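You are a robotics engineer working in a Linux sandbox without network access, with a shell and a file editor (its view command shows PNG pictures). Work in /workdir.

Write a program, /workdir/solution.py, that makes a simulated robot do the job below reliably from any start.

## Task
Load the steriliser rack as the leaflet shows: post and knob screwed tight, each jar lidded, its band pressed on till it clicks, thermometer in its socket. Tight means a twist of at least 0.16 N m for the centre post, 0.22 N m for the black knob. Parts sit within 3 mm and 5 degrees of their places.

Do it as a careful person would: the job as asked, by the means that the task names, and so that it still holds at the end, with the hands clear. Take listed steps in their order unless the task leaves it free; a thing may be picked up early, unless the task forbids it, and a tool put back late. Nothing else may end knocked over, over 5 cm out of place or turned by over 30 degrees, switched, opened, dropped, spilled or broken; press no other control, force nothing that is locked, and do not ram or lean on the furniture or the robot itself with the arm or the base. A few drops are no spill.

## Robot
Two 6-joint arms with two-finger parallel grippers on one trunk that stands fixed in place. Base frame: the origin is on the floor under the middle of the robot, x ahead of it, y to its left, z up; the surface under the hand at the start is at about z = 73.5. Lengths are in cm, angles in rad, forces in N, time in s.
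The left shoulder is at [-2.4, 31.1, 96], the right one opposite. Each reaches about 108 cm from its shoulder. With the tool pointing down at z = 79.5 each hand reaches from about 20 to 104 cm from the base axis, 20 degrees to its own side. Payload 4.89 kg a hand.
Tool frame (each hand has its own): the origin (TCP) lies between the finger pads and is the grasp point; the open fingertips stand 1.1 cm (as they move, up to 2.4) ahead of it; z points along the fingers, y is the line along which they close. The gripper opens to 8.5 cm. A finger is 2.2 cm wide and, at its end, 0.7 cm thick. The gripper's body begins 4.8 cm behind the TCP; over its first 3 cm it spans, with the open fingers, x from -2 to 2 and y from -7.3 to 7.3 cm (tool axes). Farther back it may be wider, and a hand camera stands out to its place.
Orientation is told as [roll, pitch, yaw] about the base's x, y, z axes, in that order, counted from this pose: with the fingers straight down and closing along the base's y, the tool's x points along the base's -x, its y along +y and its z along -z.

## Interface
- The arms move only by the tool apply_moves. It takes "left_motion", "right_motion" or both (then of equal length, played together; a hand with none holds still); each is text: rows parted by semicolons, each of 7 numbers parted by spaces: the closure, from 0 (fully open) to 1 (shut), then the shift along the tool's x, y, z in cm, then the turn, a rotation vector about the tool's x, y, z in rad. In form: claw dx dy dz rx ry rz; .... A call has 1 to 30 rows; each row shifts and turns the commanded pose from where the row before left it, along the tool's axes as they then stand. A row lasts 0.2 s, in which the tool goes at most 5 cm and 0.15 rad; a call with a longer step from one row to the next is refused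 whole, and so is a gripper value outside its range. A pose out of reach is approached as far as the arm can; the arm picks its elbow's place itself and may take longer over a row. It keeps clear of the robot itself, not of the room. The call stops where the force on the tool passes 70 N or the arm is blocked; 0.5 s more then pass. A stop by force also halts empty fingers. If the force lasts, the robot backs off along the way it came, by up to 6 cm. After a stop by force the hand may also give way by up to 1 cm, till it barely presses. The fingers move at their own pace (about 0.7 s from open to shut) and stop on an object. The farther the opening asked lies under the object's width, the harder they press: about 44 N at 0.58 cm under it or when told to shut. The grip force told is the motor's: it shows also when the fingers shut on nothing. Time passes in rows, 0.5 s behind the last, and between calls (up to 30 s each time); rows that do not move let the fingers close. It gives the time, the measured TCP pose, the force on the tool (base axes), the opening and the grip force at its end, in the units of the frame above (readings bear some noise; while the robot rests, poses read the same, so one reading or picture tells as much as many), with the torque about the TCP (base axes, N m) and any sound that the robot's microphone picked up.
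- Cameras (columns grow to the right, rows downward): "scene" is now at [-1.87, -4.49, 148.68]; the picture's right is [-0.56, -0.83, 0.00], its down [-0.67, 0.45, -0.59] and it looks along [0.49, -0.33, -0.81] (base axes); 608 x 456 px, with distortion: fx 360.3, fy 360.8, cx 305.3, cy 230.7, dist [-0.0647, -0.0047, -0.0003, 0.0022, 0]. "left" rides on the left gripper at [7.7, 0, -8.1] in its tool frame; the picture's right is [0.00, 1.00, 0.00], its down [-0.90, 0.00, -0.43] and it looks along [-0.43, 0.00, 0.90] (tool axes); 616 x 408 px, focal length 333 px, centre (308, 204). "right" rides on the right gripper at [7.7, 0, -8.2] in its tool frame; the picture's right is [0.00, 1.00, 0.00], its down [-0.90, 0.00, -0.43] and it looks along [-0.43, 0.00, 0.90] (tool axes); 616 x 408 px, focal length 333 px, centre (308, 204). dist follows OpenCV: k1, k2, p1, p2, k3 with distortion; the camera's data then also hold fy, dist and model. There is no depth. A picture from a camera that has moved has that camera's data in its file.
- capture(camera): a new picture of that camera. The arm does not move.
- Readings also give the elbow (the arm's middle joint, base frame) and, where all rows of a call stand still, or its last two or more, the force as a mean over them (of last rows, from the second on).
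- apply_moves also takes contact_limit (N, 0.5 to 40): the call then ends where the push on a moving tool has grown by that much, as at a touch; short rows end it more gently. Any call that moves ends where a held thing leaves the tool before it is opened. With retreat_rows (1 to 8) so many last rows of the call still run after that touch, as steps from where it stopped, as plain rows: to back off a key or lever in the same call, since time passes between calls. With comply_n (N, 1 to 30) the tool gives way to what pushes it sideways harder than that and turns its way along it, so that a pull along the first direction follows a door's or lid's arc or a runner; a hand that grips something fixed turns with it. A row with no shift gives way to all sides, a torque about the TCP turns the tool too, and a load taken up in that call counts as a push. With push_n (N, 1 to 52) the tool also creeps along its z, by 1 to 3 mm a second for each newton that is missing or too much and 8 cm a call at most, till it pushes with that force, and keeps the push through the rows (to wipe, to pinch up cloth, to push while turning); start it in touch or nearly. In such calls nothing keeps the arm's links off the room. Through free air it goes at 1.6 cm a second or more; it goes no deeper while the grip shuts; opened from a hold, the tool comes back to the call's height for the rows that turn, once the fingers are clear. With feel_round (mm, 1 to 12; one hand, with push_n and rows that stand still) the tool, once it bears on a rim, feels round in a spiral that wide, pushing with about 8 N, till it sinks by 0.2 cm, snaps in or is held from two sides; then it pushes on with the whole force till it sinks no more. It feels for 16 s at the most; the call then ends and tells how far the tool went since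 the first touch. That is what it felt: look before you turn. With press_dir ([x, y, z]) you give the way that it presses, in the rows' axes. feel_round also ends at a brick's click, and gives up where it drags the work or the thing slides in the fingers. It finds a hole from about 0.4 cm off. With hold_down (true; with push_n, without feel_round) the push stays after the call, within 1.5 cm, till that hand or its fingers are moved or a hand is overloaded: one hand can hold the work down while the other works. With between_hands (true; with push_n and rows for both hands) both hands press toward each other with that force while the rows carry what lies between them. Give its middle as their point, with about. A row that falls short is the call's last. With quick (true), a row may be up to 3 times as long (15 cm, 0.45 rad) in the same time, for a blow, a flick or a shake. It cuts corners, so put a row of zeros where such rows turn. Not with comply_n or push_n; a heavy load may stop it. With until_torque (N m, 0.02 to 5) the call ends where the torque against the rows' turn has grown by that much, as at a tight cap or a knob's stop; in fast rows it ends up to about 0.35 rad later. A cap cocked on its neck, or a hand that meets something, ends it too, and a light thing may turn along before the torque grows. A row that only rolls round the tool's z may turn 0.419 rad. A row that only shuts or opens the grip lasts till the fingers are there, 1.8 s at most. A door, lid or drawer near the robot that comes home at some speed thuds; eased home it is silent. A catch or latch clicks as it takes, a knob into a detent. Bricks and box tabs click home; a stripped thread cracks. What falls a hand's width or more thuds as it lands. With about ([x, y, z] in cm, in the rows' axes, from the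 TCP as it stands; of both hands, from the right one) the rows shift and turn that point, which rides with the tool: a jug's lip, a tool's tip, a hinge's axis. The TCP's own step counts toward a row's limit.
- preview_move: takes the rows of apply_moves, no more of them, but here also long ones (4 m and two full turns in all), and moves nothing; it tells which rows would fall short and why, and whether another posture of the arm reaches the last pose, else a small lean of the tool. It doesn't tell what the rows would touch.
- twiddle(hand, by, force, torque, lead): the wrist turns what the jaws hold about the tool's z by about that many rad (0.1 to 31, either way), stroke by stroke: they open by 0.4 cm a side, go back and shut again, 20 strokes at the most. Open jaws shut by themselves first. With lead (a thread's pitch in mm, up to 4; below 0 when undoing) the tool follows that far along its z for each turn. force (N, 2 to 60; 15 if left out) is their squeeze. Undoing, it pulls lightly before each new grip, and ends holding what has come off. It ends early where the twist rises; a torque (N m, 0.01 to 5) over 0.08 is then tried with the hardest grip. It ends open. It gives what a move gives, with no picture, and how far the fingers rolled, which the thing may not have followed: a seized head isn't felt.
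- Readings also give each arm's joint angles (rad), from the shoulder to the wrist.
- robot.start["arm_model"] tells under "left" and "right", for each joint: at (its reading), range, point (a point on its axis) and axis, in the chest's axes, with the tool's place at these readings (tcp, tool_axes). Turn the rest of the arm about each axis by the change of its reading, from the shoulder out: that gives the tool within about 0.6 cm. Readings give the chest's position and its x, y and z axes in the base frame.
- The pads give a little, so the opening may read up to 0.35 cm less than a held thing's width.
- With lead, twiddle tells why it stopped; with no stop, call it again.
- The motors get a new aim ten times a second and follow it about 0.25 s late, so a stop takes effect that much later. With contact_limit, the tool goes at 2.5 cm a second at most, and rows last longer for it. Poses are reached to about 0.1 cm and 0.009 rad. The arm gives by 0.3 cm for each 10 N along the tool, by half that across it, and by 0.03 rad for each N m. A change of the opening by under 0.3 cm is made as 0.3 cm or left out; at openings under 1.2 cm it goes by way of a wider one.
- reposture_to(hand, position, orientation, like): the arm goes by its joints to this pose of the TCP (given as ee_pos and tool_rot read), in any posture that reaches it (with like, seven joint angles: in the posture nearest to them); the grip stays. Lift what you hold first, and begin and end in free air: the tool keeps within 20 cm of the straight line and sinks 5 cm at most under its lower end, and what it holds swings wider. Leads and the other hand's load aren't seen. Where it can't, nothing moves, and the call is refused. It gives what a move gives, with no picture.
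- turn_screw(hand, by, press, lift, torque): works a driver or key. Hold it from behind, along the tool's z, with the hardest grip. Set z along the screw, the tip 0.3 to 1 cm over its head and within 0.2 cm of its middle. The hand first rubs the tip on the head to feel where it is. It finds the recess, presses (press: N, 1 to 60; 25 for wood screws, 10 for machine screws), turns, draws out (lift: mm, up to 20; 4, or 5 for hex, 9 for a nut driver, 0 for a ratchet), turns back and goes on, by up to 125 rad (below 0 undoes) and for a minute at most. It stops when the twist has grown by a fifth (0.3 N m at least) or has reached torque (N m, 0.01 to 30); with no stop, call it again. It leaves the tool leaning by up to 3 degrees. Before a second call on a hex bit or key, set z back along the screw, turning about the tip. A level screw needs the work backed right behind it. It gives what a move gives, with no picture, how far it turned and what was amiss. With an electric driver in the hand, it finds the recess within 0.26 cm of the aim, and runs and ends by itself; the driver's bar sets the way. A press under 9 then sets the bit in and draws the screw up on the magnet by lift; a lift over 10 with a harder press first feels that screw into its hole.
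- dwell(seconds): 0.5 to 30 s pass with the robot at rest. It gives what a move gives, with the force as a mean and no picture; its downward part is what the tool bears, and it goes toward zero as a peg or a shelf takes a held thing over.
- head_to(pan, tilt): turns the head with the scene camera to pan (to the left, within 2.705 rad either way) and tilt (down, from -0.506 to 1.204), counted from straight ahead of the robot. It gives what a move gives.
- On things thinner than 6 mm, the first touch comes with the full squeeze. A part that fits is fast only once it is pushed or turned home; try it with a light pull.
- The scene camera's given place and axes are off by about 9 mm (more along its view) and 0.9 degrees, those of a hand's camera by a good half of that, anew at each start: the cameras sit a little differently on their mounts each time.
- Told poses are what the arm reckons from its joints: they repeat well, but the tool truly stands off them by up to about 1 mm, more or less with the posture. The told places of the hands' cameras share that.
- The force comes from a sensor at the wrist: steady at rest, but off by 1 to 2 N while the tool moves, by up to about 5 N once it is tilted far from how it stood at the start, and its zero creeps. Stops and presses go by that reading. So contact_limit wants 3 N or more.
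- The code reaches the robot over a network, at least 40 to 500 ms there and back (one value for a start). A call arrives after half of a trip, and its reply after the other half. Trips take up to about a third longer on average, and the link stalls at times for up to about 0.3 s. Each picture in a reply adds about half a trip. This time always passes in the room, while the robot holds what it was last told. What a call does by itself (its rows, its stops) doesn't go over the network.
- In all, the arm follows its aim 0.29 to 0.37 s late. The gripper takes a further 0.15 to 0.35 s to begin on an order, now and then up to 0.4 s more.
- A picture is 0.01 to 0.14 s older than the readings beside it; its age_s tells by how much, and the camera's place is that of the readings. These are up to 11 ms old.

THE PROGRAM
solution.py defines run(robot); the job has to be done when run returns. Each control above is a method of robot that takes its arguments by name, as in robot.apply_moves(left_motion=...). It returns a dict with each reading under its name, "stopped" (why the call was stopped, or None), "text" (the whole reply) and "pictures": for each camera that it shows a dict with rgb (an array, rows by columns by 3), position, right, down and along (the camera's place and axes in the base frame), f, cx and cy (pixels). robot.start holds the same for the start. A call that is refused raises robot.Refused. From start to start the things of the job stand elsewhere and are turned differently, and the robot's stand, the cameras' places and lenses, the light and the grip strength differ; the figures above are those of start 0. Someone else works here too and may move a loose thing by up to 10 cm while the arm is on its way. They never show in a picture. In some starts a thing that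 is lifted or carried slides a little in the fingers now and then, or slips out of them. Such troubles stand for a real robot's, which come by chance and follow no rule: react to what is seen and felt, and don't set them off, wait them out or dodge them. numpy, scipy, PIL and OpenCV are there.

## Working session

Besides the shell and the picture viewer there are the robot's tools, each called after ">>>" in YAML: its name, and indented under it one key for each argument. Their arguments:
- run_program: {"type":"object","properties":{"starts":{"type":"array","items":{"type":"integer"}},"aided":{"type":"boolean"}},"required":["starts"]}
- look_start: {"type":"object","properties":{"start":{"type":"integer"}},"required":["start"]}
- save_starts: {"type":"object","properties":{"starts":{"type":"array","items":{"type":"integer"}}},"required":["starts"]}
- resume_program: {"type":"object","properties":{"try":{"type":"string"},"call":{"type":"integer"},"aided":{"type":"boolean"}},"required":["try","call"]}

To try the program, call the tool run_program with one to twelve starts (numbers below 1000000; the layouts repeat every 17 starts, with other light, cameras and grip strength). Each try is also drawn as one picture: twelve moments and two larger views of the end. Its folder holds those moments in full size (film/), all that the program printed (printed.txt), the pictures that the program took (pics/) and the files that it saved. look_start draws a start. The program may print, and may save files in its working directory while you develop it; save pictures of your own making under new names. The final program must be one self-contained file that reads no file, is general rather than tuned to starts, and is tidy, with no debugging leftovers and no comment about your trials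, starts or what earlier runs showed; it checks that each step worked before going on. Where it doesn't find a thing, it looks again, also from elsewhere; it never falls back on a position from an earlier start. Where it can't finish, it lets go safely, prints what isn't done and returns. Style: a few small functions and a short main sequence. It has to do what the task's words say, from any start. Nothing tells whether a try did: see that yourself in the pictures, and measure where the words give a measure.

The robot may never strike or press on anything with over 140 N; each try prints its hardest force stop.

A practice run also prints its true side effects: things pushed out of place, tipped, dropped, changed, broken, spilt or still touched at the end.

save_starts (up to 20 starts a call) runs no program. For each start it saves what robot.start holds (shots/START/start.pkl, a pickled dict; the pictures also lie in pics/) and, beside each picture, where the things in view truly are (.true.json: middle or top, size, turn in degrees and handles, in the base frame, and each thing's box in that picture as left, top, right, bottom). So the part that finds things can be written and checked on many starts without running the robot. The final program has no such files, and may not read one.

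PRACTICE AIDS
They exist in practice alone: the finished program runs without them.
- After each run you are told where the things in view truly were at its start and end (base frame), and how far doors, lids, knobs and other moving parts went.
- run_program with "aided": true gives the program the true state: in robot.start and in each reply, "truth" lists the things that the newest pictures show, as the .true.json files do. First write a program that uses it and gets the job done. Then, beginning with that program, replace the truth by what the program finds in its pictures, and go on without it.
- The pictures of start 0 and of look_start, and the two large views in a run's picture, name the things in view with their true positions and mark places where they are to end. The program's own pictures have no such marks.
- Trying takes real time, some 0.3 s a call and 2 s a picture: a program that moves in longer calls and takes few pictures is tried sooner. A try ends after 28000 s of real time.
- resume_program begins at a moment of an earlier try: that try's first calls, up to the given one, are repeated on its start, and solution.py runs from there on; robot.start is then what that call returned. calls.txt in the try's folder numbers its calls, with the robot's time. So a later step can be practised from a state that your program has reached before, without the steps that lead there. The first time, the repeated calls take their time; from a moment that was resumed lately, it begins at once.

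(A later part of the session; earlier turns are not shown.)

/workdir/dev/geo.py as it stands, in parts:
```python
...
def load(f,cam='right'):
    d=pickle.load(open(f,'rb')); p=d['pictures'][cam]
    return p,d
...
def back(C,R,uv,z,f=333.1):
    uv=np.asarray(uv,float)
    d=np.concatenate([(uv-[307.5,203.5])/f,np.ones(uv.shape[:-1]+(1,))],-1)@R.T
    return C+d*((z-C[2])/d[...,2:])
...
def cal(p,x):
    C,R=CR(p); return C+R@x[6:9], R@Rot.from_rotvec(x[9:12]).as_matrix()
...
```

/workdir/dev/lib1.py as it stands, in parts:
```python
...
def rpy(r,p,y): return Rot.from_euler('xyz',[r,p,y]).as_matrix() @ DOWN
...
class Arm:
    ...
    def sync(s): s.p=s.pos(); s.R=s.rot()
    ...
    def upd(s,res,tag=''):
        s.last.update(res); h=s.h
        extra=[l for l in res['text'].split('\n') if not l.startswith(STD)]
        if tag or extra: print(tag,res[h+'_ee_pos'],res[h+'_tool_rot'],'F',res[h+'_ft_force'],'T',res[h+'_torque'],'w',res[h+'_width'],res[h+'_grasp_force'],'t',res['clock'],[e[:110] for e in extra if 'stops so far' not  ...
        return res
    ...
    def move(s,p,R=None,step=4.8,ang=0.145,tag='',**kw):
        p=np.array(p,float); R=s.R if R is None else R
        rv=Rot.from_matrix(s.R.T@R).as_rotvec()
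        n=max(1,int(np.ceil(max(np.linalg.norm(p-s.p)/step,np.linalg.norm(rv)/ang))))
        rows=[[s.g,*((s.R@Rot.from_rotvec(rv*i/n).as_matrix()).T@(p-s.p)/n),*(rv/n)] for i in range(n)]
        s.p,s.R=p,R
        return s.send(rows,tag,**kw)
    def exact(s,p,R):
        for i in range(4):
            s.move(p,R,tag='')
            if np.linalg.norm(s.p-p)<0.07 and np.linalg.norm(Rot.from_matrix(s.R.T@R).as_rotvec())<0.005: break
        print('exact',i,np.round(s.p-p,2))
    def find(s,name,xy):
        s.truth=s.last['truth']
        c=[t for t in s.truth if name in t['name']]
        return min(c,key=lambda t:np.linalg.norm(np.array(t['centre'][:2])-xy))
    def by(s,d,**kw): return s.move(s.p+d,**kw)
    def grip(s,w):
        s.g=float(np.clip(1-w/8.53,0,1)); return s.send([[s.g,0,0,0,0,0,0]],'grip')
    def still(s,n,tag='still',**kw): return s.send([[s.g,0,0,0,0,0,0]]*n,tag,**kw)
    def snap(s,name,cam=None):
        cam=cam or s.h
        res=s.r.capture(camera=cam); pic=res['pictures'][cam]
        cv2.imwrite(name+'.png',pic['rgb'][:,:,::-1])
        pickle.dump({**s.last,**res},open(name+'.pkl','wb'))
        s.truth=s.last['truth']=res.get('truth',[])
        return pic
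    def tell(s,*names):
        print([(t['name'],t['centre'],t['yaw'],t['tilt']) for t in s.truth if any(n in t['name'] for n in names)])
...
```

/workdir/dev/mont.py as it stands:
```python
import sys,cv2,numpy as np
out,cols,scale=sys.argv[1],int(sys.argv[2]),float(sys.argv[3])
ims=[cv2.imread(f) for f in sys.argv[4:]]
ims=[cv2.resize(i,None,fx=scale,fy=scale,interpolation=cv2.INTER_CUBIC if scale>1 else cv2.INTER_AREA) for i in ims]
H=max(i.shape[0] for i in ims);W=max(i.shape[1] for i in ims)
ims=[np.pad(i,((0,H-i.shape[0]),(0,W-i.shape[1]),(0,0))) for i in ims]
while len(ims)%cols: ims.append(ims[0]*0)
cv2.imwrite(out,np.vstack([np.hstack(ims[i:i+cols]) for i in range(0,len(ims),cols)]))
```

```bash
cd /workdir; tail -2 runs/010_start0/calls.txt; sed -n '74,78p' runs/010_start0/calls.txt; head -5 runs/011_start0/printed.txt | cut -c1-200
```

```text
108 294.3 s apply_moves
109 294.5 s capture
74 231.1 s apply_moves
75 232.8 s apply_moves
76 235.1 s apply_moves
77 236.2 s apply_moves
78 237.6 s apply_moves
grip [67.11, -24.87, 96.9] [0.003, 0.0, 0.002] F [-0.5, 0.3, -0.5] T [-0.03, -0.06, -0.01] w 7.63 0.0 t 241.7 
exact 3 [-0.07 -0.03 -0.01]
 [66.86, -24.84, 80.46] [-0.007, -0.002, 0.002] F [0.2, 1.2, 2.6] T [-0.13, 0.07, -0.02] w 7.63 0.4 t 250.2 ['stopped in row 2 (right hand): the force on the tool changed by as much as was asked; the 
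grip [66.9, -24.71, 81.09] [-0.011, -0.002, 0.002] F [-2.2, 3.3, 15.7] T [-0.28, 0.1, -0.06] w 5.37 43.0 t 252.6 
still [66.82, -24.87, 82.33] [0.0, 0.003, 0.004] F [-0.3, 0.5, -2.7] T [0.0, -0.05, 0.0] w 4.84 42.3 t 255.8 
```

```bash
cd /workdir && cat > tmp/t.py <<'E'
import sys; sys.path.insert(0,'dev')
from geo import *
x=np.load('tmp/cal0.npy'); p,_=load('runs/003_start0/thermo.pkl'); C,R=cal(p,x)
for n,uv,z in [('tip',(535/1.5,(1644-1224)/1.5),73.65),('neck',(410/1.5,(1408-1224)/1.5),75.2),('dialA',(327/1.5,(1378-1224)/1.5),75.3),('dialB',(434/1.5,(1323-1224)/1.5),75.3),('backA',(352/1.5,(1421-1224)/1.5),75.15),('backB',(453/1.5,(1366-1224)/1.5),75.15),('s1',(452/1.5,(1500-1224)/1.5),74.5),('s2',(468/1.5,(1500-1224)/1.5),74.5)]:
    print(n,np.round(back(C,R,uv,z),2))
E
python3 tmp/t.py
cat dev/lib1.py > solution.py; cat >> solution.py <<'E'
def run(robot):
    a=Arm(robot)
    o=np.array([-.12,.12]); rack=np.array([54.45,-42.5])
    ang=[0.0122+k*2*np.pi/5 for k in range(5)]
    pk=[rack+6.7*np.array([np.cos(t),np.sin(t)]) for t in ang]
    yaw=[(t+np.pi/2)%np.pi-np.pi/2 for t in ang]
    yaw=[y-np.pi if y>1.2 else y for y in yaw]
    def pick(name,xy,h,w,y=0.0,pitch=0):
        R=rpy(0,pitch,y)
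        for i in range(4):
            a.move([a.p[0],a.p[1],97]); a.move([*xy,97],R); a.snap('look'); j=a.find(name,xy)['centre'][:2]+o
            a.grip(w); a.move([*j,97],R); a.exact([*j,73.5+h+5],R); a.snap('near_'+name); xy=a.find(name,j)['centre'][:2]+o
            if np.linalg.norm(xy-j)>0.3: print('MOVED'); continue
            a.by([0,0,-5],contact_limit=8); a.grip(0); w0=a.last['right_width']; a.by([0,0,2]); a.still(3); a.snap('held_'+name)
            if w0>0.3 and abs(a.last['right_width']-w0)<0.2: break
            print('SLIP'); a.grip(w)
        a.move([*j,93],R)
    pick('jar',[67,-24.9],5.6,7.6)
    a.move([*pk[0],93],rpy(0,0,0)); a.exact([*pk[0],83],rpy(0,0,0)); a.by([0,0,-3.3],step=0.3,contact_limit=10,tag='jar'); a.grip(6.8)
    for k,xy in enumerate([[46,-73.7],[37.3,-52.8],[56,-58.2],[34.9,-75.8],[49.6,-85.8]]):
        pick('lid',xy,4.0,4)
        R=rpy(0,0,yaw[k]); a.move([*pk[k],93],R); a.exact([*pk[k],87.2],R)
        if k==1: a.snap('lid_over')
        a.by([0,0,-2.5],step=0.2,contact_limit=5,tag='lid'); a.grip(3.5); a.by([0,0,6]); a.snap('lid%d'%k)
    a.tell('lid')
    for k,xy in enumerate([[54.5,-70.7],[33,-94.9],[62.4,-85.5],[65.3,7.8],[31.6,-35.2]]):
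        pitch=0.3 if k==4 else 0
        pick('band',xy,2.2,7.4,pitch=pitch)
        R=rpy(0,pitch,yaw[k]); a.move([*pk[k],93],R); a.exact([*pk[k],86],R)
        if k==1: a.snap('band_over')
        a.by([0,0,-4],step=0.2,contact_limit=6,tag='band')
        a.grip(7); a.by([0,0,3]); a.snap('bandloose%d'%k); a.tell('band'); a.grip(3.8); a.exact([*pk[k],86.5],rpy(0,0,yaw[k])); a.by([0,0,-2],step=0.2,contact_limit=6,tag='touch')
        for f in (25,50):
            a.still(8,'push%d'%f,push_n=f)
        a.by([0,0,8]); a.snap('band%d'%k); a.tell('band')
    a.move([*rack,100],rpy(0,0,0)); a.snap('banded')
E
```

```text
tip [ 42.42 -60.78  73.65]
neck [ 32.05 -65.53  75.2 ]
dialA [ 31.14 -67.97  75.3 ]
dialB [ 29.61 -64.73  75.3 ]
backA [ 32.47 -67.38  75.15]
backB [ 30.81 -64.19  75.15]
s1 [ 35.42 -64.27  74.5 ]
s2 [ 35.42 -63.7   74.5 ]
```

>>> resume_program:
  try: "runs/010_start0"
  call: 109
  aided: true

```text
start 0: the program ran to its end; ended at 757 s after 307 calls; force stops 0; side effects: none; picture: runs/012_start0/film.png
truly, at the start (base frame, cm): steriliser rack middle [54.6, -42.6, 76.3], turned -89.0 degrees; jar of cherries middle [46.4, -18.6, 77.2], turned -171.0 degrees; jar of cherries middle [53.2, 9.3, 77.2], turned -92.0 degrees; jar of cherries middle [39.6, 1.1, 77.2], turned 177.0 degrees; jar of cherries middle [31.0, -7.3, 77.2], turned -101.0 degrees; jar of cherries middle [57.4, -23.2, 77.2], turned -19.0 degrees; glass lid middle [46.0, -73.7, 75.0], turned 56.0 degrees; glass lid middle [37.3, -52.8, 75.0], turned 122.0 degrees; glass lid middle [56.0, -58.2, 75.0], turned 55.0 degrees; glass lid middle [34.9, -75.8, 75.0], turned 149.0 degrees; glass lid middle [49.6, -85.8, 75.0], turned 4.0 degrees; blue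 hold-down star middle [60.7, -7.5, 74.8], turned 95.0 degrees; dial thermometer middle [36.5, -63.8, 74.6], turned -97.0 degrees; centre post middle [62.2, -65.8, 80.9], turned -90.0 degrees; brass band middle [31.6, -35.2, 74.3], turned -106.0 degrees; brass band middle [54.5, -70.7, 74.3], turned -101.0 degrees
truly, at the end (base frame, cm): steriliser rack middle [54.6, -42.6, 76.3], turned -89.0 degrees; jar of cherries middle [56.6, -36.3, 78.4], turned 64.0 degrees; jar of cherries middle [52.5, 10.4, 77.2], turned -92.0 degrees; jar of cherries middle [49.3, -38.7, 78.4], turned 125.0 degrees; jar of cherries middle [49.3, -46.6, 78.4], turned -84.0 degrees; jar of cherries middle [61.3, -42.5, 78.4], turned -21.0 degrees; glass lid middle [61.3, -42.5, 83.0], turned 56.0 degrees; glass lid middle [56.6, -36.2, 83.0], turned 21.0 degrees; glass lid middle [49.3, -38.7, 83.0], turned 17.0 degrees; glass lid middle [49.3, -46.6, 83.0], turned -175.0 degrees; glass lid middle [56.9, -48.9, 76.2], turned -74.0 degrees; blue hold-down star middle [60.7, -7.5, 74.8], turned 95.0 degrees; dial thermometer middle [36.5, -63.8, 74.6], turned -97.0 degrees; centre post middle [54.6, -42.6, 80.9], turned -125.0 degrees; brass band middle [56.8, -48.9, 75.6], turned 177.0 degrees; brass band middle [61.3, -42.5, 82.4], turned -100.0 degrees
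9, -0.01] w 3.77 0.0 t 685.6 ['stopped in row 2 (right hand): the held thing left the tool; the commanded pose is now the measured one']
[('brass band', [31.6, -35.2, 74.3], -106.0, 0), ('brass band', [61.3, -42.5, 82.4], -100.0, 0), ('brass band', [56.6, -36.3, 82.4], 97.0, 0)]
grip [31.6, -35.18, 96.96] [0.002, 0.3, 0.0] F [-0.4, -0.3, 0.2] T [0.06, -0.04, -0.03] w 7.45 0.1 t 691.2 
exact 1 [ 0.02  0.03 -0.01]
grip [31.47, -35.09, 75.74] [-0.004, 0.293, 0.0] F [0.3, 0.4, 1.0] T [-0.02, 0.03, 0.0] w 5.51 43.7 t 700.7 
still [31.45, -35.09, 77.67] [-0.002, 0.295, 0.0] F [-0.8, 0.4, 0.7] T [-0.03, -0.12, -0.01] w 0.0 33.3 t 702.9 ['stopped in row 1 (right hand): the held thing left the tool; the commanded pose is now the measured one']
SLIP
grip [31.45, -35.09, 77.68] [-0.002, 0.295, 0.0] F [-0.5, 0.8, 1.1] T [-0.09, -0.1, 0.0] w 7.45 0.1 t 705.1 
grip [31.47, -35.09, 97.09] [0.004, 0.302, 0.002] F [-1.1, 0.3, 0.3] T [-0.05, -0.15, -0.02] w 7.45 0.1 t 709.6 
exact 1 [ 0.   -0.06 -0.03]
grip [31.68, -35.13, 75.76] [0.003, 0.3, 0.002] F [-0.8, 0.4, 0.5] T [-0.05, -0.11, 0.02] w 5.48 43.2 t 719.0 
still [31.67, -35.09, 77.74] [0.002, 0.3, 0.002] F [0.1, 0.0, -0.1] T [-0.01, 0.04, -0.02] w 5.48 43.1 t 721.6 
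exact 3 [-0.03 -0.   -0.05]
band [56.63, -48.79, 81.95] [0.004, 0.3, -1.248] F [0.0, -0.6, 1.3] T [0.01, -0.07, 0.0] w 5.48 43.1 t 735.8 
grip [56.63, -48.79, 81.94] [0.004, 0.3, -1.239] F [-0.4, -0.1, 0.9] T [-0.04, -0.12, -0.01] w 6.99 0.0 t 737.2 
[('brass band', [56.7, -48.8, 75.6], 177.0, 0), ('brass band', [61.3, -42.5, 82.4], -100.0, 0), ('brass band', [56.6, -36.3, 82.4], 97.0, 0), ('brass band', [49.3, -38.7, 82.4], -142.0, 0)]
grip [56.61, -48.79, 85.01] [0.004, 0.3, -1.239] F [0.0, 0.3, 0.4] T [-0.06, -0.04, 0.0] w 3.8 0.0 t 740.2 
exact 2 [-0.03  0.04  0.01]
touch [56.57, -48.83, 84.45] [0.002, -0.002, -1.246] F [-1.1, 0.4, -0.3] T [-0.04, -0.17, 0.0] w 3.8 0.0 t 746.8 
push25 [56.62, -48.79, 79.73] [0.002, -0.002, -1.246] F [-0.8, -0.2, 0.4] T [0.06, -0.14, 0.0] w 3.8 0.1 t 749.2 
push50 [56.81, -48.83, 78.47] [0.005, -0.005, -1.244] F [-4.8, 2.8, 47.4] T [0.15, 0.22, 0.01] w 3.89 11.4 t 752.5 
 [56.62, -48.82, 83.92] [0.004, 0.002, -1.245] F [-0.5, 0.6, 0.0] T [-0.04, -0.07, 0.0] w 3.8 0.0 t 753.8 ['stopped in row 2 (right hand): the held thing left the tool; the commanded pose is now the measured one']
[('brass band', [56.8, -48.9, 75.6], 177.0, 0), ('brass band', [61.3, -42.5, 82.4], -100.0, 0), ('brass band', [49.3, -46.6, 82.4], 46.0, 0)]
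```

```bash
cd /workdir && cd $(ls -d runs/* | tail -1) && pwd; tail -1 calls.txt; grep -E "^(jar|lid|band|push|touch|MOVED|SLIP|\[)" printed.txt | sed "s/\['stopped in row.*//; s/ T \[[^]]*\]//" | cut -c1-260 | head -42;  python3 ../../dev/mont.py ../../tmp/a.png 3 0.9 held_lid.png lid_over.png near_band.png held_band.png band_over.png banded.png
```

```text
/workdir/runs/012_start0
416 757.1 s capture
jar [61.13, -42.44, 80.3] [-0.002, -0.002, 0.007] F [-0.1, -0.7, -0.5] w 5.8 43.0 t 328.3 
lid [61.21, -42.42, 85.42] [-0.002, 0.0, 0.009] F [0.3, 0.2, 1.4] w 1.77 43.8 t 360.9 
lid [56.52, -36.18, 85.65] [0.0, -0.005, -1.871] F [0.3, -0.1, 0.5] w 1.77 43.5 t 391.8 
lid [48.99, -38.65, 85.8] [-0.001, 0.0, -0.614] F [-0.3, 0.4, 0.6] w 1.77 44.4 t 423.8 
lid [49.1, -46.51, 85.52] [-0.002, -0.007, 0.644] F [-0.8, 0.1, 0.2] w 1.77 43.9 t 457.8 
lid [56.62, -48.89, 84.69] [0.002, 0.002, -1.246] F [-0.2, 0.6, -0.6] w 1.77 43.9 t 491.7 
[('glass lid', [61.3, -42.4, 83.0], 56.0, 0), ('glass lid', [49.2, -46.5, 83.0], -173.0, 0), ('glass lid', [56.7, -49.0, 76.2], -74.0, 0)]
band [61.17, -42.43, 83.98] [0.0, 0.0, 0.014] F [0.1, -0.3, 0.7] w 5.63 43.4 t 525.1 
[('brass band', [31.6, -35.2, 74.3], -106.0, 0), ('brass band', [61.3, -42.4, 82.5], -100.0, 0), ('brass band', [65.3, 7.8, 74.3], 11.0, 0)]
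touch [61.19, -42.45, 85.56] [-0.002, -0.003, 0.014] F [-0.8, -0.2, 1.2] w 3.77 0.1 t 533.0 
push25 [61.2, -42.47, 85.35] [0.0, -0.003, 0.014] F [-6.5, 0.4, 26.0] w 3.89 4.7 t 535.5 ['heard: snap']
push50 [61.2, -42.48, 85.35] [0.0, -0.007, 0.014] F [-11.7, 0.7, 49.6] w 3.77 10.8 t 538.0 
[('brass band', [31.6, -35.2, 74.3], -106.0, 0), ('brass band', [61.3, -42.5, 82.4], -100.0, 0), ('brass band', [65.3, 7.8, 74.3], 11.0, 0)]
band [56.48, -36.12, 84.0] [-0.004, -0.003, -1.869] F [-0.7, -0.2, 0.4] w 5.71 43.4 t 576.5 
[('brass band', [31.6, -35.2, 74.3], -106.0, 0), ('brass band', [61.3, -42.5, 82.4], -100.0, 0), ('brass band', [56.5, -36.2, 82.5], 97.0, 0)]
touch [56.44, -36.09, 85.53] [0.0, 0.002, -1.869] F [-1.2, -0.7, 0.5] w 3.8 0.0 t 587.8 
push25 [56.48, -36.1, 85.42] [0.0, 0.0, -1.869] F [-6.6, 0.1, 26.1] w 3.6 7.0 t 590.3 ['heard: snap']
push50 [56.56, -36.09, 85.37] [0.0, 0.0, -1.869] F [-9.0, -1.5, 49.7] w 3.71 11.4 t 592.8 
[('brass band', [31.6, -35.2, 74.3], -106.0, 0), ('brass band', [61.3, -42.5, 82.4], -100.0, 0)]
band [49.01, -38.59, 84.01] [-0.002, -0.001, -0.616] F [-0.8, 0.7, 0.3] w 5.51 43.2 t 623.1 
[('brass band', [31.6, -35.2, 74.3], -106.0, 0), ('brass band', [61.3, -42.5, 82.4], -100.0, 0), ('brass band', [56.6, -36.3, 82.4], 97.0, 0)]
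touch [49.01, -38.61, 85.56] [-0.002, 0.0, -0.616] F [-1.1, -0.4, 0.9] w 3.8 0.1 t 631.1 
push25 [49.02, -38.63, 85.41] [0.0, -0.005, -0.616] F [-5.3, -1.4, 25.6] w 3.65 6.2 t 633.6 ['heard: snap']
push50 [49.07, -38.61, 85.37] [0.0, -0.007, -0.616] F [-7.9, 1.6, 48.5] w 3.77 11.0 t 636.1 
[('brass band', [31.6, -35.2, 74.3], -106.0, 0), ('brass band', [61.3, -42.5, 82.4], -100.0, 0)]
band [49.12, -46.5, 84.04] [-0.005, -0.002, 0.641] F [-0.1, -0.3, 1.0] w 5.71 43.2 t 670.7 
[('brass band', [31.6, -35.2, 74.3], -106.0, 0), ('brass band', [61.3, -42.5, 82.4], -100.0, 0), ('brass band', [56.6, -36.3, 82.4], 97.0, 0), ('brass band', [49.3, -38.7, 82.4], -142.0, 0), ('brass band', [49.2, -46.5, 82.5], 47.0, 0)]
touch [49.1, -46.52, 85.55] [0.004, 0.002, 0.641] F [-0.9, 0.0, 0.9] w 3.8 0.0 t 678.8 
push25 [49.16, -46.55, 85.42] [-0.002, -0.003, 0.641] F [-4.1, -0.3, 25.2] w 3.6 6.6 t 682.0 ['heard: snap']
push50 [49.2, -46.59, 85.38] [0.002, -0.005, 0.64] F [-8.4, 0.7, 50.7] w 3.71 10.6 t 684.4 
[('brass band', [31.6, -35.2, 74.3], -106.0, 0), ('brass band', [61.3, -42.5, 82.4], -100.0, 0), ('brass band', [56.6, -36.3, 82.4], 97.0, 0)]
SLIP
band [56.63, -48.79, 81.95] [0.004, 0.3, -1.248] F [0.0, -0.6, 1.3] w 5.48 43.1 t 735.8 
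[('brass band', [56.7, -48.8, 75.6], 177.0, 0), ('brass band', [61.3, -42.5, 82.4], -100.0, 0), ('brass band', [56.6, -36.3, 82.4], 97.0, 0), ('brass band', [49.3, -38.7, 82.4], -142.0, 0)]
touch [56.57, -48.83, 84.45] [0.002, -0.002, -1.246] F [-1.1, 0.4, -0.3] w 3.8 0.0 t 746.8 
push25 [56.62, -48.79, 79.73] [0.002, -0.002, -1.246] F [-0.8, -0.2, 0.4] w 3.8 0.1 t 749.2 
push50 [56.81, -48.83, 78.47] [0.005, -0.005, -1.244] F [-4.8, 2.8, 47.4] w 3.89 11.4 t 752.5 
[('brass band', [56.8, -48.9, 75.6], 177.0, 0), ('brass band', [61.3, -42.5, 82.4], -100.0, 0), ('brass band', [49.3, -46.6, 82.4], 46.0, 0)]
```

View /workdir/tmp/a.png

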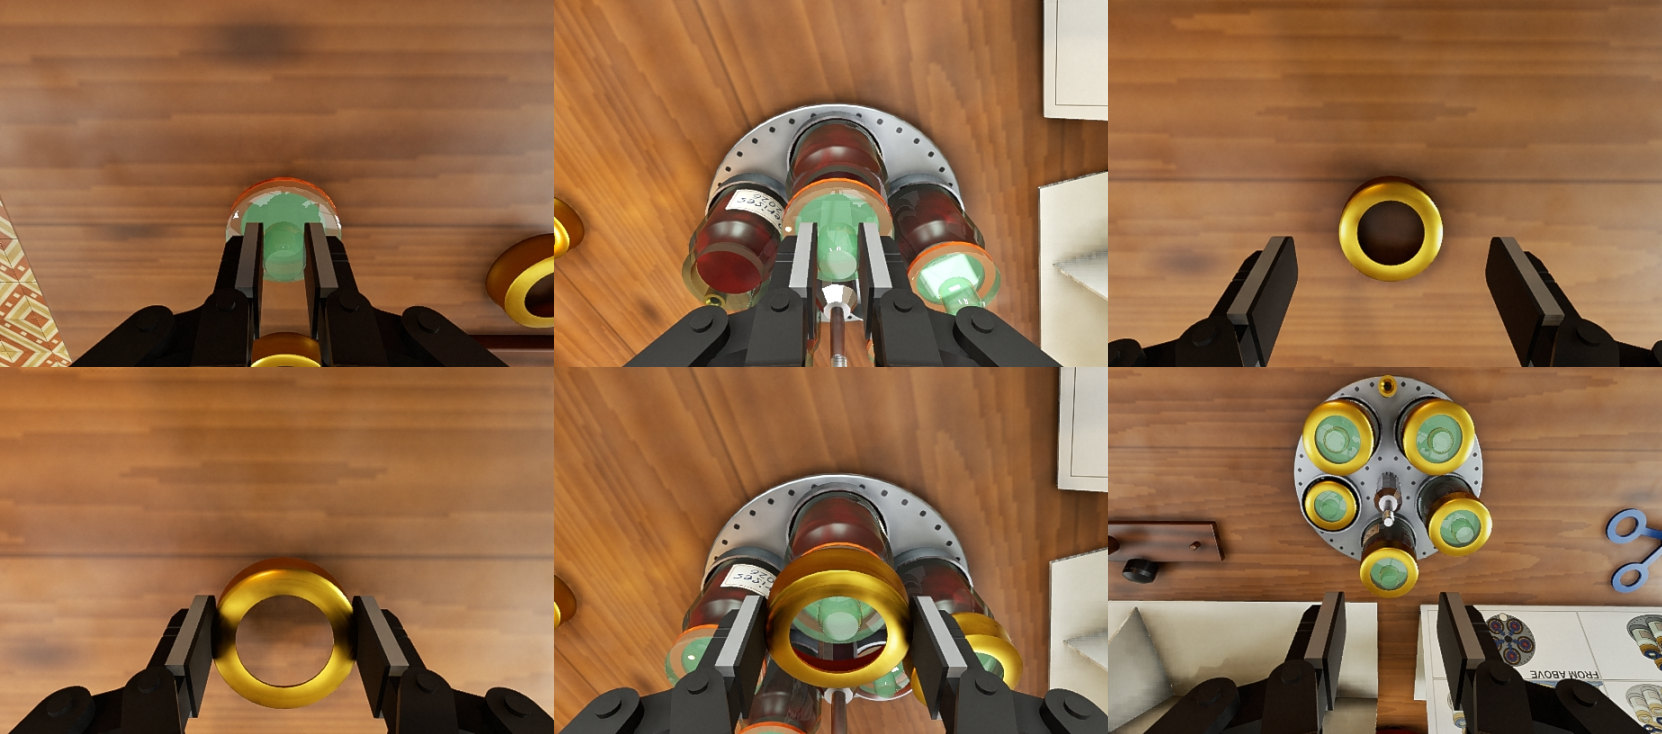

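```bash
cd /workdir
cat dev/lib1.py > solution.py; cat >> solution.py <<'E'
def run(robot):
    a=Arm(robot); l=Arm(robot,'left')
    o=np.array([-.12,.12]); rack=np.array([54.45,-42.5])
    def pick(name,xy,h,w,y=0.0,pitch=0):
        R=rpy(0,pitch,y)
        for i in range(4):
            a.move([a.p[0],a.p[1],97]); a.move([*xy,97],R); a.snap('look'); j=a.find(name,xy)['centre'][:2]+o
            a.grip(w); a.move([*j,97],R); a.exact([*j,73.5+h+5],R); a.snap('near_'+name); xy=a.find(name,j)['centre'][:2]+o
            if np.linalg.norm(xy-j)>0.3: print('MOVED'); continue
            a.by([0,0,-5],contact_limit=8); a.grip(0); w0=a.last['right_width']; a.by([0,0,2]); a.still(3); a.snap('held_'+name)
            if w0>0.3 and abs(a.last['right_width']-w0)<0.2: break
            print('SLIP'); a.grip(w)
        a.move([*j,93],R)
    a.move([52,-20,98],rpy(0,0,0))
    star=np.array(STAR)
    a.grip(4.5); R=rpy(0,0,0.3); a.move([*star,90],R); a.exact([*star,81.6],R); a.snap('near_star'); a.by([0,0,-5],contact_limit=8); a.grip(0); a.by([0,0,2]); a.still(3); a.snap('held_star'); a.by([0,0,15])
    R=rpy(0,0,0.3+TURN); a.move([*rack,94],R); a.exact([*rack,91.2],R); a.snap('star_over'); a.tell('star')
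    a.by([0,0,-5.5],step=0.25,contact_limit=6,tag='star'); a.grip(4); a.by([0,0,8]); a.snap('star_on'); a.tell('star')
    pick('knob',[65.9,-73.6],3.7,5.5)
    a.tell('knob'); R=rpy(0,-0.3,0); a.move([45,-85,85],R); a.snap('knob_tilt'); a.tell('knob'); a.move([45,-85,79],R); a.by([0,0,-4],step=0.25,contact_limit=5,tag='knobdown'); a.grip(6); a.by([0,0,10]); a.snap('knob_flat'); a.tell('knob')
    pick('knob',[45,-85],2.7,5.5)
    R=rpy(0,0,0); a.move([a.p[0],a.p[1],95]); a.move([*rack,95],R); a.exact([*rack,90.6],R); a.snap('knob_over'); a.by([0,0,-3],step=0.2,contact_limit=5,tag='knob')
    a.still(5,push_n=6,feel_round=3,tag='feel'); a.snap('knob_on'); a.tell('knob')
    for i in range(4):
        r=a.upd(robot.twiddle(hand='right',by=28,lead=1.25,torque=0.3,force=25),'tw'); a.sync(); a.snap('knob_tw%d'%i); a.tell('knob','star')
        if 'rose to the torque' in r['text']: break
    a.by([0,0,10]); a.move([50,-55,100],rpy(0,0,-1.3))
    tip=np.array([42.42,-60.78,73.65]); dial=np.array([30.37,-66.35,75.3]); u=(tip-dial)/np.linalg.norm(tip-dial); head=dial+0.72*u
    al=0.7; yaw=np.arctan2(-u[1],-u[0]); pitch=np.arccos(-u[2])-al; R=rpy(0,pitch,yaw); print(yaw,pitch)
    R0=rpy(0,0,np.arctan2(u[1],u[0])); a.move([50,-60,95],R0); a.grip(5.5); a.move([*head[:2],90],R0); a.exact([*head[:2],81],R0); a.by([0,0,-4.3],contact_limit=6); a.grip(0); a.by([0,0,2]); a.still(3); a.snap('held_thermo_v'); a.by([0,0,8])
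    R1=rpy(0,0,-1.57); a.move([45,-75,87],R1); a.move([45,-75,78],R1); a.by([0,0,-2],step=0.25,contact_limit=5,tag='lay'); a.grip(5.5); a.by([0,0,12]); a.snap('laid'); a.tell('thermo')
    t=a.find('thermo',[45,-80]); u=np.array([0,-0.992,-0.123]); head=np.array(t['centre'])+[*o,0]-u*(6.7-0.72)
    yaw=1.57; pitch=np.arccos(-u[2])-al; R=rpy(0,pitch,yaw)
    a.move([*head[:2],92],R); a.exact(head-R[:,2]*1.2+[0,0,5],R); a.snap('near_thermo'); a.by([0,0,-5],contact_limit=6); a.grip(0); a.by([0,0,2]); a.still(3); a.snap('held_thermo'); a.tell('thermo'); a.by([0,0,25])
    R=rpy(0,-al,1.3); sock=rack-9.3*np.array([1,0.0122]); g=lambda z:np.array([*sock,z+12.68])-R[:,2]*1.2
    a.move(g(88),R); a.exact(g(80.2),R); a.snap('thermo_over'); a.tell('thermo')
    a.by([0,0,-6.5],step=0.25,contact_limit=5,tag='insert'); a.snap('thermo_in'); a.tell('thermo'); a.grip(5); a.move(a.p-R[:,2]*8); a.snap('end'); a.tell('thermo')
E
cat > tmp/t.py <<'E'
import sys; sys.path.insert(0,'dev')
from geo import *
x=np.load('tmp/cal0.npy'); p,_=load('data/0/star0.pkl'); C,R=cal(p,x)
rgb=p['rgb'].astype(int); m=((rgb[...,2]-rgb[...,0])>30).astype(np.uint8)
cs,h=cv2.findContours(m,cv2.RETR_CCOMP,cv2.CHAIN_APPROX_NONE)
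P=[]
for c,hh in zip(cs,h[0]):
    if hh[3]>=0 and len(c)>40:
        X=back(C,R,c[:,0].astype(float),73.75)[:,:2]; s=least_squares(lambda q:np.linalg.norm(X-q[:2],axis=1)-q[2],[*X.mean(0),1]).x; P.append(s); print(np.round(s,2))
P=np.array(P); c=P[:,:2].mean(0); d=P[:,:2]-c; a=np.angle(np.mean((d[:,0]+1j*d[:,1])**5))/5
print(c,np.linalg.norm(d,axis=1),a)
open('solution.py','a').write(f'STAR={c.round(2).tolist()}\nTURN={0.0122-a:.4f}\n')
E
python3 tmp/t.py
```

```text
[ 66.73 -10.77   1.27]
[66.11 -3.06  1.28]
[ 59.61 -13.73   1.28]
[58.6  -1.28  1.29]
[54.58 -7.88  1.27]
[61.12431331 -7.34248908] [6.57029974 6.57264553 6.56951038 6.56893324 6.56538689] -0.547284415340651
```

>>> resume_program:
  try: "runs/012_start0"
  call: 416
  aided: true

```text
start 0: the program crashed; ended at 829 s after 49 calls; force stops 2, the hardest at 330 N; side effects: none; picture: runs/013_start0/film.png
truly, at the start (base frame, cm): steriliser rack middle [54.6, -42.6, 76.3], turned -89.0 degrees; jar of cherries middle [46.4, -18.6, 77.2], turned -171.0 degrees; jar of cherries middle [53.2, 9.3, 77.2], turned -92.0 degrees; jar of cherries middle [39.6, 1.1, 77.2], turned 177.0 degrees; jar of cherries middle [31.0, -7.3, 77.2], turned -101.0 degrees; jar of cherries middle [57.4, -23.2, 77.2], turned -19.0 degrees; glass lid middle [46.0, -73.7, 75.0], turned 56.0 degrees; glass lid middle [37.3, -52.8, 75.0], turned 122.0 degrees; glass lid middle [56.0, -58.2, 75.0], turned 55.0 degrees; glass lid middle [34.9, -75.8, 75.0], turned 149.0 degrees; glass lid middle [49.6, -85.8, 75.0], turned 4.0 degrees; blue hold-down star middle [60.7, -7.5, 74.8], turned 95.0 degrees; dial thermometer middle [36.5, -63.8, 74.6], turned -97.0 degrees; centre post middle [62.2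, -65.8, 80.9], turned -90.0 degrees; brass band middle [31.6, -35.2, 74.3], turned -106.0 degrees; brass band middle [54.5, -70.7, 74.3], turned -101.0 degrees
truly, at the end (base frame, cm): steriliser rack middle [54.6, -42.6, 76.3], turned -89.0 degrees; jar of cherries middle [56.5, -36.3, 78.4], turned 64.0 degrees; jar of cherries middle [52.5, 10.4, 77.2], turned -92.0 degrees; jar of cherries middle [49.2, -38.8, 78.4], turned 125.0 degrees; jar of cherries middle [49.2, -46.6, 78.4], turned -84.0 degrees; jar of cherries middle [61.3, -42.5, 78.4], turned -21.0 degrees; glass lid middle [61.3, -42.4, 83.0], turned 53.0 degrees; glass lid middle [56.4, -36.4, 83.0], turned 15.0 degrees; glass lid middle [49.1, -38.8, 83.0], turned 17.0 degrees; glass lid middle [49.2, -46.5, 83.0], turned -173.0 degrees; glass lid middle [49.2, -83.0, 75.0], turned -4.0 degrees; blue hold-down star middle [54.0, -42.9, 84.3], turned 126.0 degrees; dial thermometer middle [36.5, -63.8, 74.6], turned -97.0 degrees; centre post middle [54.6, -42.6, 80.9], turned -125.0 degrees; brass band middle [31.6, -35.2, 74.3], turned -106.0 degrees; brass band middle [54.5, -70.7, 74.3], turned -101.0 degrees
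 [65.78, -73.5, 82.25] [0.002, -0.002, -0.005] F [-0.9, 0.4, -0.6] T [-0.06, -0.14, -0.01] w 5.45 0.1 t 804.2 
 [65.75, -73.38, 82.14] [0.002, -0.002, 0.003] F [-0.8, 0.8, -0.1] T [-0.09, -0.12, -0.01] w 5.45 0.0 t 805.3 
exact 3 [-0.03  0.1  -0.06]
 [65.76, -73.49, 77.19] [0.002, -0.002, 0.003] F [-0.7, -0.3, -0.6] T [0.06, -0.09, 0.01] w 5.45 0.0 t 808.5 
grip [65.77, -73.48, 77.21] [-0.003, 0.002, 0.004] F [-0.9, -0.2, 0.0] T [0.04, -0.16, -0.01] w 3.31 43.6 t 810.6 
 [65.77, -73.47, 79.17] [-0.003, 0.003, 0.004] F [-0.9, 1.3, 0.0] T [-0.16, -0.12, -0.01] w 3.31 43.3 t 811.7 
still [65.76, -73.44, 79.19] [-0.003, 0.002, 0.004] F [-0.8, 0.8, -0.3] T [-0.11, -0.11, -0.01] w 3.31 42.7 t 813.2 
 [65.76, -73.58, 92.95] [0.005, 0.0, -0.005] F [-1.2, 0.4, -0.4] T [-0.05, -0.17, 0.01] w 3.31 43.6 t 815.1 
[('black knob', [65.9, -73.5, 77.4], -33.0, 34)]
 [45.05, -84.99, 85.07] [-0.003, -0.295, 0.002] F [-0.6, 0.1, -1.0] T [0.04, -0.12, 0.0] w 3.31 43.5 t 817.2 
[]
 [45.01, -84.96, 79.01] [-0.002, -0.307, 0.002] F [-1.3, -0.2, -1.4] T [0.05, -0.26, 0.02] w 3.31 42.6 t 818.8 
knobdown [44.98, -85.04, 76.8] [0.0, -0.307, 0.002] F [-0.9, 0.4, -0.4] T [-0.02, -0.16, 0.0] w 3.31 42.9 t 821.8 ['stopped in row 11 (right hand): the force on the tool changed by as much as was asked; the commanded pose now ']
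grip [44.98, -85.04, 76.82] [0.0, -0.307, 0.002] F [-0.7, 0.3, -0.1] T [-0.02, -0.15, 0.0] w 5.97 0.1 t 823.5 
 [44.98, -85.06, 86.89] [-0.002, -0.307, 0.002] F [-1.3, -0.2, -0.8] T [0.07, -0.24, 0.0] w 5.97 0.1 t 825.0 
[]
 [45.03, -85.07, 96.98] [-0.002, -0.306, 0.002] F [-1.1, -0.6, -1.7] T [0.11, -0.25, 0.03] w 5.97 0.1 t 826.9 
 [45.03, -85.02, 96.98] [0.0, 0.0, 0.002] F [-0.5, -0.4, 0.1] T [0.06, -0.09, -0.01] w 5.97 0.1 t 828.4 
Traceback (most recent call last):
  File "solution.py", line 79, in run
    pick('knob',[45,-85],2.7,5.5)
    ~~~~^^^^^^^^^^^^^^^^^^^^^^^^^
  File "solution.py", line 65, in pick
    a.move([a.p[0],a.p[1],97]); a.move([*xy,97],R); a.snap('look'); j=a.find(name,xy)['centre'][:2]+o
                                                                      ~~~~~~^^^^^^^^^
  File "solution.py", line 41, in find
    return min(c,key=lambda t:np.linalg.norm(np.array(t['centre'][:2])-xy))
ValueError: min() iterable argument is empty
```

```bash
cd /workdir; cd $(ls -d runs/* | tail -1) && pwd; tail -1 calls.txt; grep -E "^(star|knob|tw|feel|lay|insert|still|MOVED|SLIP|\[)" printed.txt | sed "s/'stopped in row.*//; s/ T \[[^]]*\]//" | cut -c1-230 | head -42;  python3 ../../dev/mont.py ../../tmp/a.png 4 0.75 held_star.png star_over.png star_on.png knob_over.png held_thermo_v.png held_thermo.png thermo_over.png end.png
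```

```text
/workdir/runs/013_start0
465 828.6 s capture
still [61.17, -7.31, 78.62] [0.002, -0.005, 0.302] F [-0.7, 0.7, -2.6] w 2.52 43.8 t 777.6 
[('blue hold-down star', [54.0, -42.9, 89.4], 126.0, 1)]
star [54.47, -42.61, 86.14] [0.0, 0.002, 0.859] F [-0.8, -0.3, -1.5] w 2.52 43.4 t 790.0 [
[('blue hold-down star', [54.0, -42.9, 84.3], 126.0, 0)]
still [65.76, -73.44, 79.19] [-0.003, 0.002, 0.004] F [-0.8, 0.8, -0.3] w 3.31 42.7 t 813.2 
[('black knob', [65.9, -73.5, 77.4], -33.0, 34)]
[]
knobdown [44.98, -85.04, 76.8] [0.0, -0.307, 0.002] F [-0.9, 0.4, -0.4] w 3.31 42.9 t 821.8 [
[][ WARN:0@0.024] global loadsave.cpp:275 findDecoder imread_('knob_over.png'): can't open/read file: check file path/integrity
[ WARN:0@0.024] global loadsave.cpp:275 findDecoder imread_('held_thermo_v.png'): can't open/read file: check file path/integrity
[ WARN:0@0.024] global loadsave.cpp:275 findDecoder imread_('held_thermo.png'): can't open/read file: check file path/integrity
[ WARN:0@0.024] global loadsave.cpp:275 findDecoder imread_('thermo_over.png'): can't open/read file: check file path/integrity
[ WARN:0@0.024] global loadsave.cpp:275 findDecoder imread_('end.png'): can't open/read file: check file path/integrity
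Traceback (most recent call last):
  File "/workdir/runs/013_start0/../../dev/mont.py", line 4, in <module>
    ims=[cv2.resize(i,None,fx=scale,fy=scale,interpolation=cv2.INTER_CUBIC if scale>1 else cv2.INTER_AREA) for i in ims]
         ~~~~~~~~~~^^^^^^^^^^^^^^^^^^^^^^^^^^^^^^^^^^^^^^^^^^^^^^^^^^^^^^^^^^^^^^^^^^^^^^^^^^^^^^^^^^^^^^^
cv2.error: OpenCV(4.12.0) /io/opencv/modules/imgproc/src/resize.cpp:4208: error: (-215:Assertion failed) !ssize.empty() in function 'resize'
```

View /workdir/tmp/a.png

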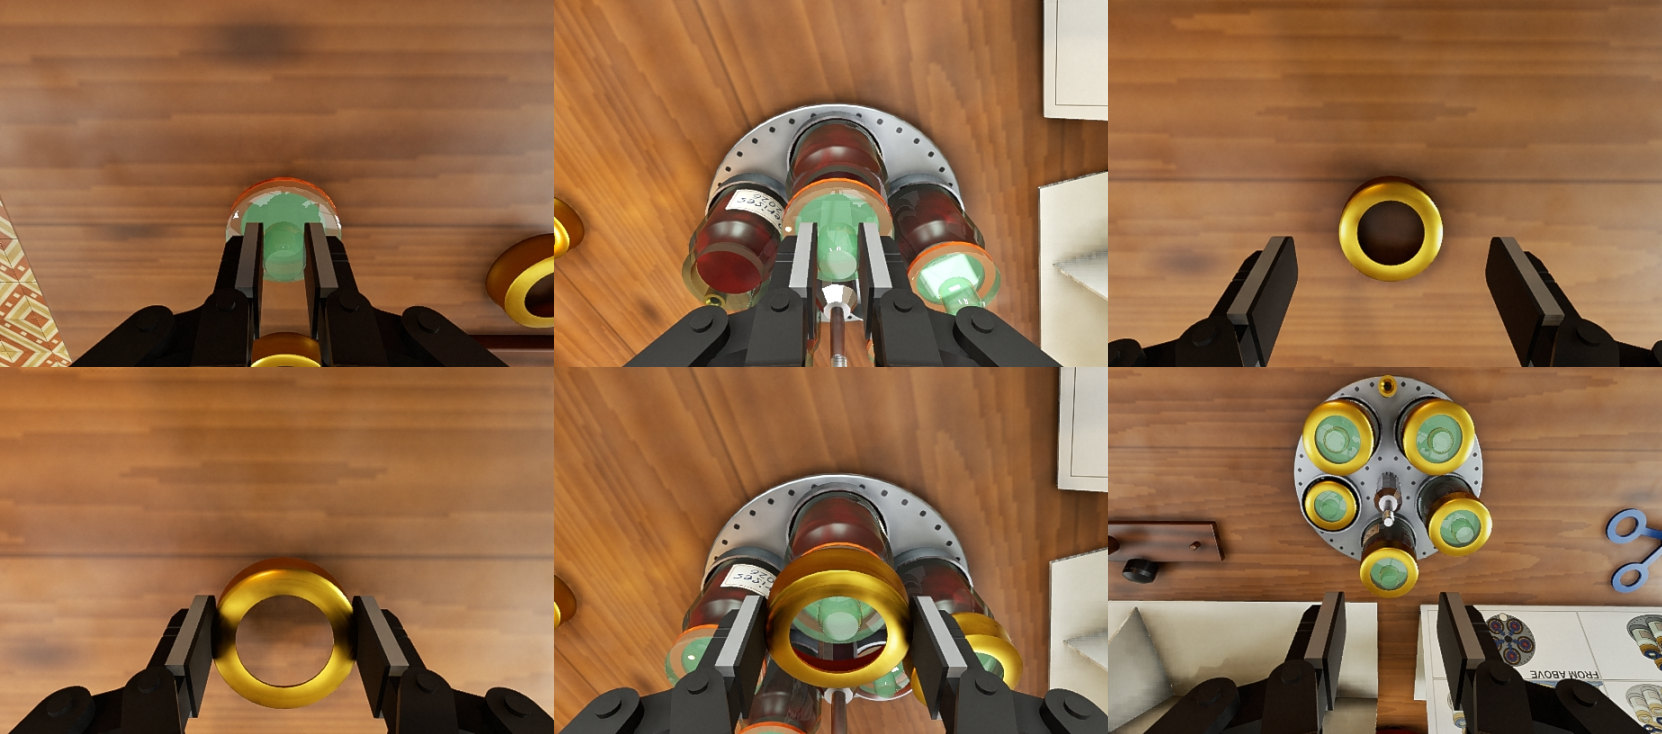

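```bash
cd /workdir
python3 - <<'E'
s=open('/workdir/solution.py').read()
s=s.replace("    pick('knob',[45,-85],2.7,5.5)\n","""    R=rpy(0,0,0); a.move([45,-85,88],R); pic=a.snap('near_knob_flat'); g=pic['rgb'].max(2)<45; g[250:]=0
    n,lab,st,c=cv2.connectedComponentsWithStats(cv2.morphologyEx(g.astype(np.uint8),cv2.MORPH_CLOSE,np.ones((15,15)))); i=1+np.argmax(st[1:,4]); uv=st[i,:2]+st[i,2:4]/2-.5
    M=np.array([pic['right'],pic['down'],pic['along']]).T; C=pic['position']+M@[-.24,-.01,.51]; d=M@[(uv[0]-307.5)/333.1,(uv[1]-203.5)/333.1,1]; j=(C+d*(74.55-C[2])/d[2])[:2]; print('[knob',j)
    a.grip(5.5); a.exact([*j,81.2],R); a.snap('near_knob2'); a.by([0,0,-5],contact_limit=8); a.grip(0); a.by([0,0,2]); a.still(3); a.snap('held_knob2')
""")
s=s.replace("[45,-85,","[42,-82,")
s=s.replace("    t=a.find('thermo',[45,-80]);","    a.move([45,-75,100],R1); a.snap('laid2'); t=a.find('thermo',[45,-80]);").replace("[45,-75,","[41,-82,")
open('/workdir/solution.py','w').write(s)
E
grep -n "42,-82\|41,-82" solution.py | cut -c1-80
```

```text
78:    a.tell('knob'); R=rpy(0,-0.3,0); a.move([42,-82,85],R); a.snap('knob_tilt
79:    R=rpy(0,0,0); a.move([42,-82,88],R); pic=a.snap('near_knob_flat'); g=pic[
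92:    R1=rpy(0,0,-1.57); a.move([41,-82,87],R1); a.move([41,-82,78],R1); a.by([
93:    a.move([41,-82,100],R1); a.snap('laid2'); t=a.find('thermo',[45,-80]); u=
```

>>> resume_program:
  try: "runs/009_start0"
  call: 33
  aided: true

```text
start 0: the program crashed; ended at 201 s after 29 calls; force stops 0; side effects: none; picture: runs/014_start0/film.png
truly, at the start (base frame, cm): steriliser rack middle [54.6, -42.6, 76.3], turned -89.0 degrees; jar of cherries middle [46.4, -18.6, 77.2], turned -171.0 degrees; jar of cherries middle [53.2, 9.3, 77.2], turned -92.0 degrees; jar of cherries middle [39.6, 1.1, 77.2], turned 177.0 degrees; jar of cherries middle [31.0, -7.3, 77.2], turned -101.0 degrees; jar of cherries middle [57.4, -23.2, 77.2], turned -19.0 degrees; glass lid middle [46.0, -73.7, 75.0], turned 56.0 degrees; glass lid middle [37.3, -52.8, 75.0], turned 122.0 degrees; glass lid middle [56.0, -58.2, 75.0], turned 55.0 degrees; glass lid middle [34.9, -75.8, 75.0], turned 149.0 degrees; glass lid middle [49.6, -85.8, 75.0], turned 4.0 degrees; blue hold-down star middle [60.7, -7.5, 74.8], turned 95.0 degrees; dial thermometer middle [36.5, -63.8, 74.6], turned -97.0 degrees; centre post middle [62.2, -65.8, 80.9], turned -90.0 degrees; brass band middle [31.6, -35.2, 74.3], turned -106.0 degrees; brass band middle [54.5, -70.7, 74.3], turned -101.0 degrees
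truly, at the end (base frame, cm): steriliser rack middle [54.6, -42.6, 76.3], turned -89.0 degrees; jar of cherries middle [46.4, -18.6, 77.2], turned -171.0 degrees; jar of cherries middle [39.6, 1.1, 77.2], turned 177.0 degrees; jar of cherries middle [31.0, -7.3, 77.2], turned -101.0 degrees; jar of cherries middle [57.4, -23.2, 77.2], turned -19.0 degrees; glass lid middle [46.0, -73.7, 75.0], turned 56.0 degrees; glass lid middle [37.3, -52.8, 75.0], turned 122.0 degrees; glass lid middle [56.0, -58.2, 75.0], turned 55.0 degrees; glass lid middle [34.9, -75.8, 75.0], turned 149.0 degrees; glass lid middle [49.6, -85.8, 75.0], turned 4.0 degrees; blue hold-down star middle [51.0, -5.8, 74.8], turned 91.0 degrees; dial thermometer middle [36.5, -63.8, 74.6], turned -97.0 degrees; centre post middle [54.6, -42.6, 80.9], turned -125.0 degrees; brass band middle [31.6, -35.2, 74.3], turned -106.0 degrees; brass band middle [54.5, -70.7, 74.3], turned -101.0 degrees; brass band middle [33.0, -94.9, 74.3], turned -156.0 degrees
grip [51.95, -20.03, 98.04] [0.006, 0.005, 0.002] F [0.2, 0.3, 0.0] T [-0.03, 0.03, -0.01] w 4.52 0.0 t 168.8 
exact 3 [0.06 0.02 0.04]
 [61.14, -7.28, 78.89] [0.002, 0.0, 0.304] F [0.4, 0.1, -0.3] T [-0.02, 0.06, 0.0] w 4.52 0.0 t 177.6 ['right hand out of reach, approached as far as the arm can: row 2 (row 2: the arm would meet the other arm; sho']
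grip [61.13, -7.28, 78.89] [0.002, 0.0, 0.297] F [-0.1, 0.5, -0.2] T [-0.08, -0.01, 0.01] w 0.0 35.5 t 179.2 
still [61.14, -7.29, 80.87] [0.002, 0.0, 0.297] F [0.3, 0.1, -0.4] T [0.0, 0.05, -0.01] w 0.0 35.7 t 181.8 
exact 3 [ 0.02  0.06 -0.01]
[('blue hold-down star', [51.0, -5.8, 74.8], 91.0, 0)]
star [54.53, -42.44, 89.38] [-0.004, -0.003, 0.861] F [0.1, 0.4, 1.1] T [-0.06, 0.03, 0.0] w 0.0 35.2 t 194.0 ['stopped in row 10 (right hand): the force on the tool changed by as much as was asked; the commanded pose now ']
grip [54.53, -42.44, 89.38] [-0.004, -0.003, 0.861] F [-0.3, 0.3, 0.3] T [-0.04, -0.04, 0.0] w 4.0 0.1 t 195.7 
[('blue hold-down star', [51.0, -5.8, 74.8], 91.0, 0)]
Traceback (most recent call last):
  File "solution.py", line 77, in run
    pick('knob',[65.9,-73.6],3.7,5.5)
    ~~~~^^^^^^^^^^^^^^^^^^^^^^^^^^^^^
  File "solution.py", line 65, in pick
    a.move([a.p[0],a.p[1],97]); a.move([*xy,97],R); a.snap('look'); j=a.find(name,xy)['centre'][:2]+o
                                                                      ~~~~~~^^^^^^^^^
  File "solution.py", line 41, in find
    return min(c,key=lambda t:np.linalg.norm(np.array(t['centre'][:2])-xy))
ValueError: min() iterable argument is empty
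```

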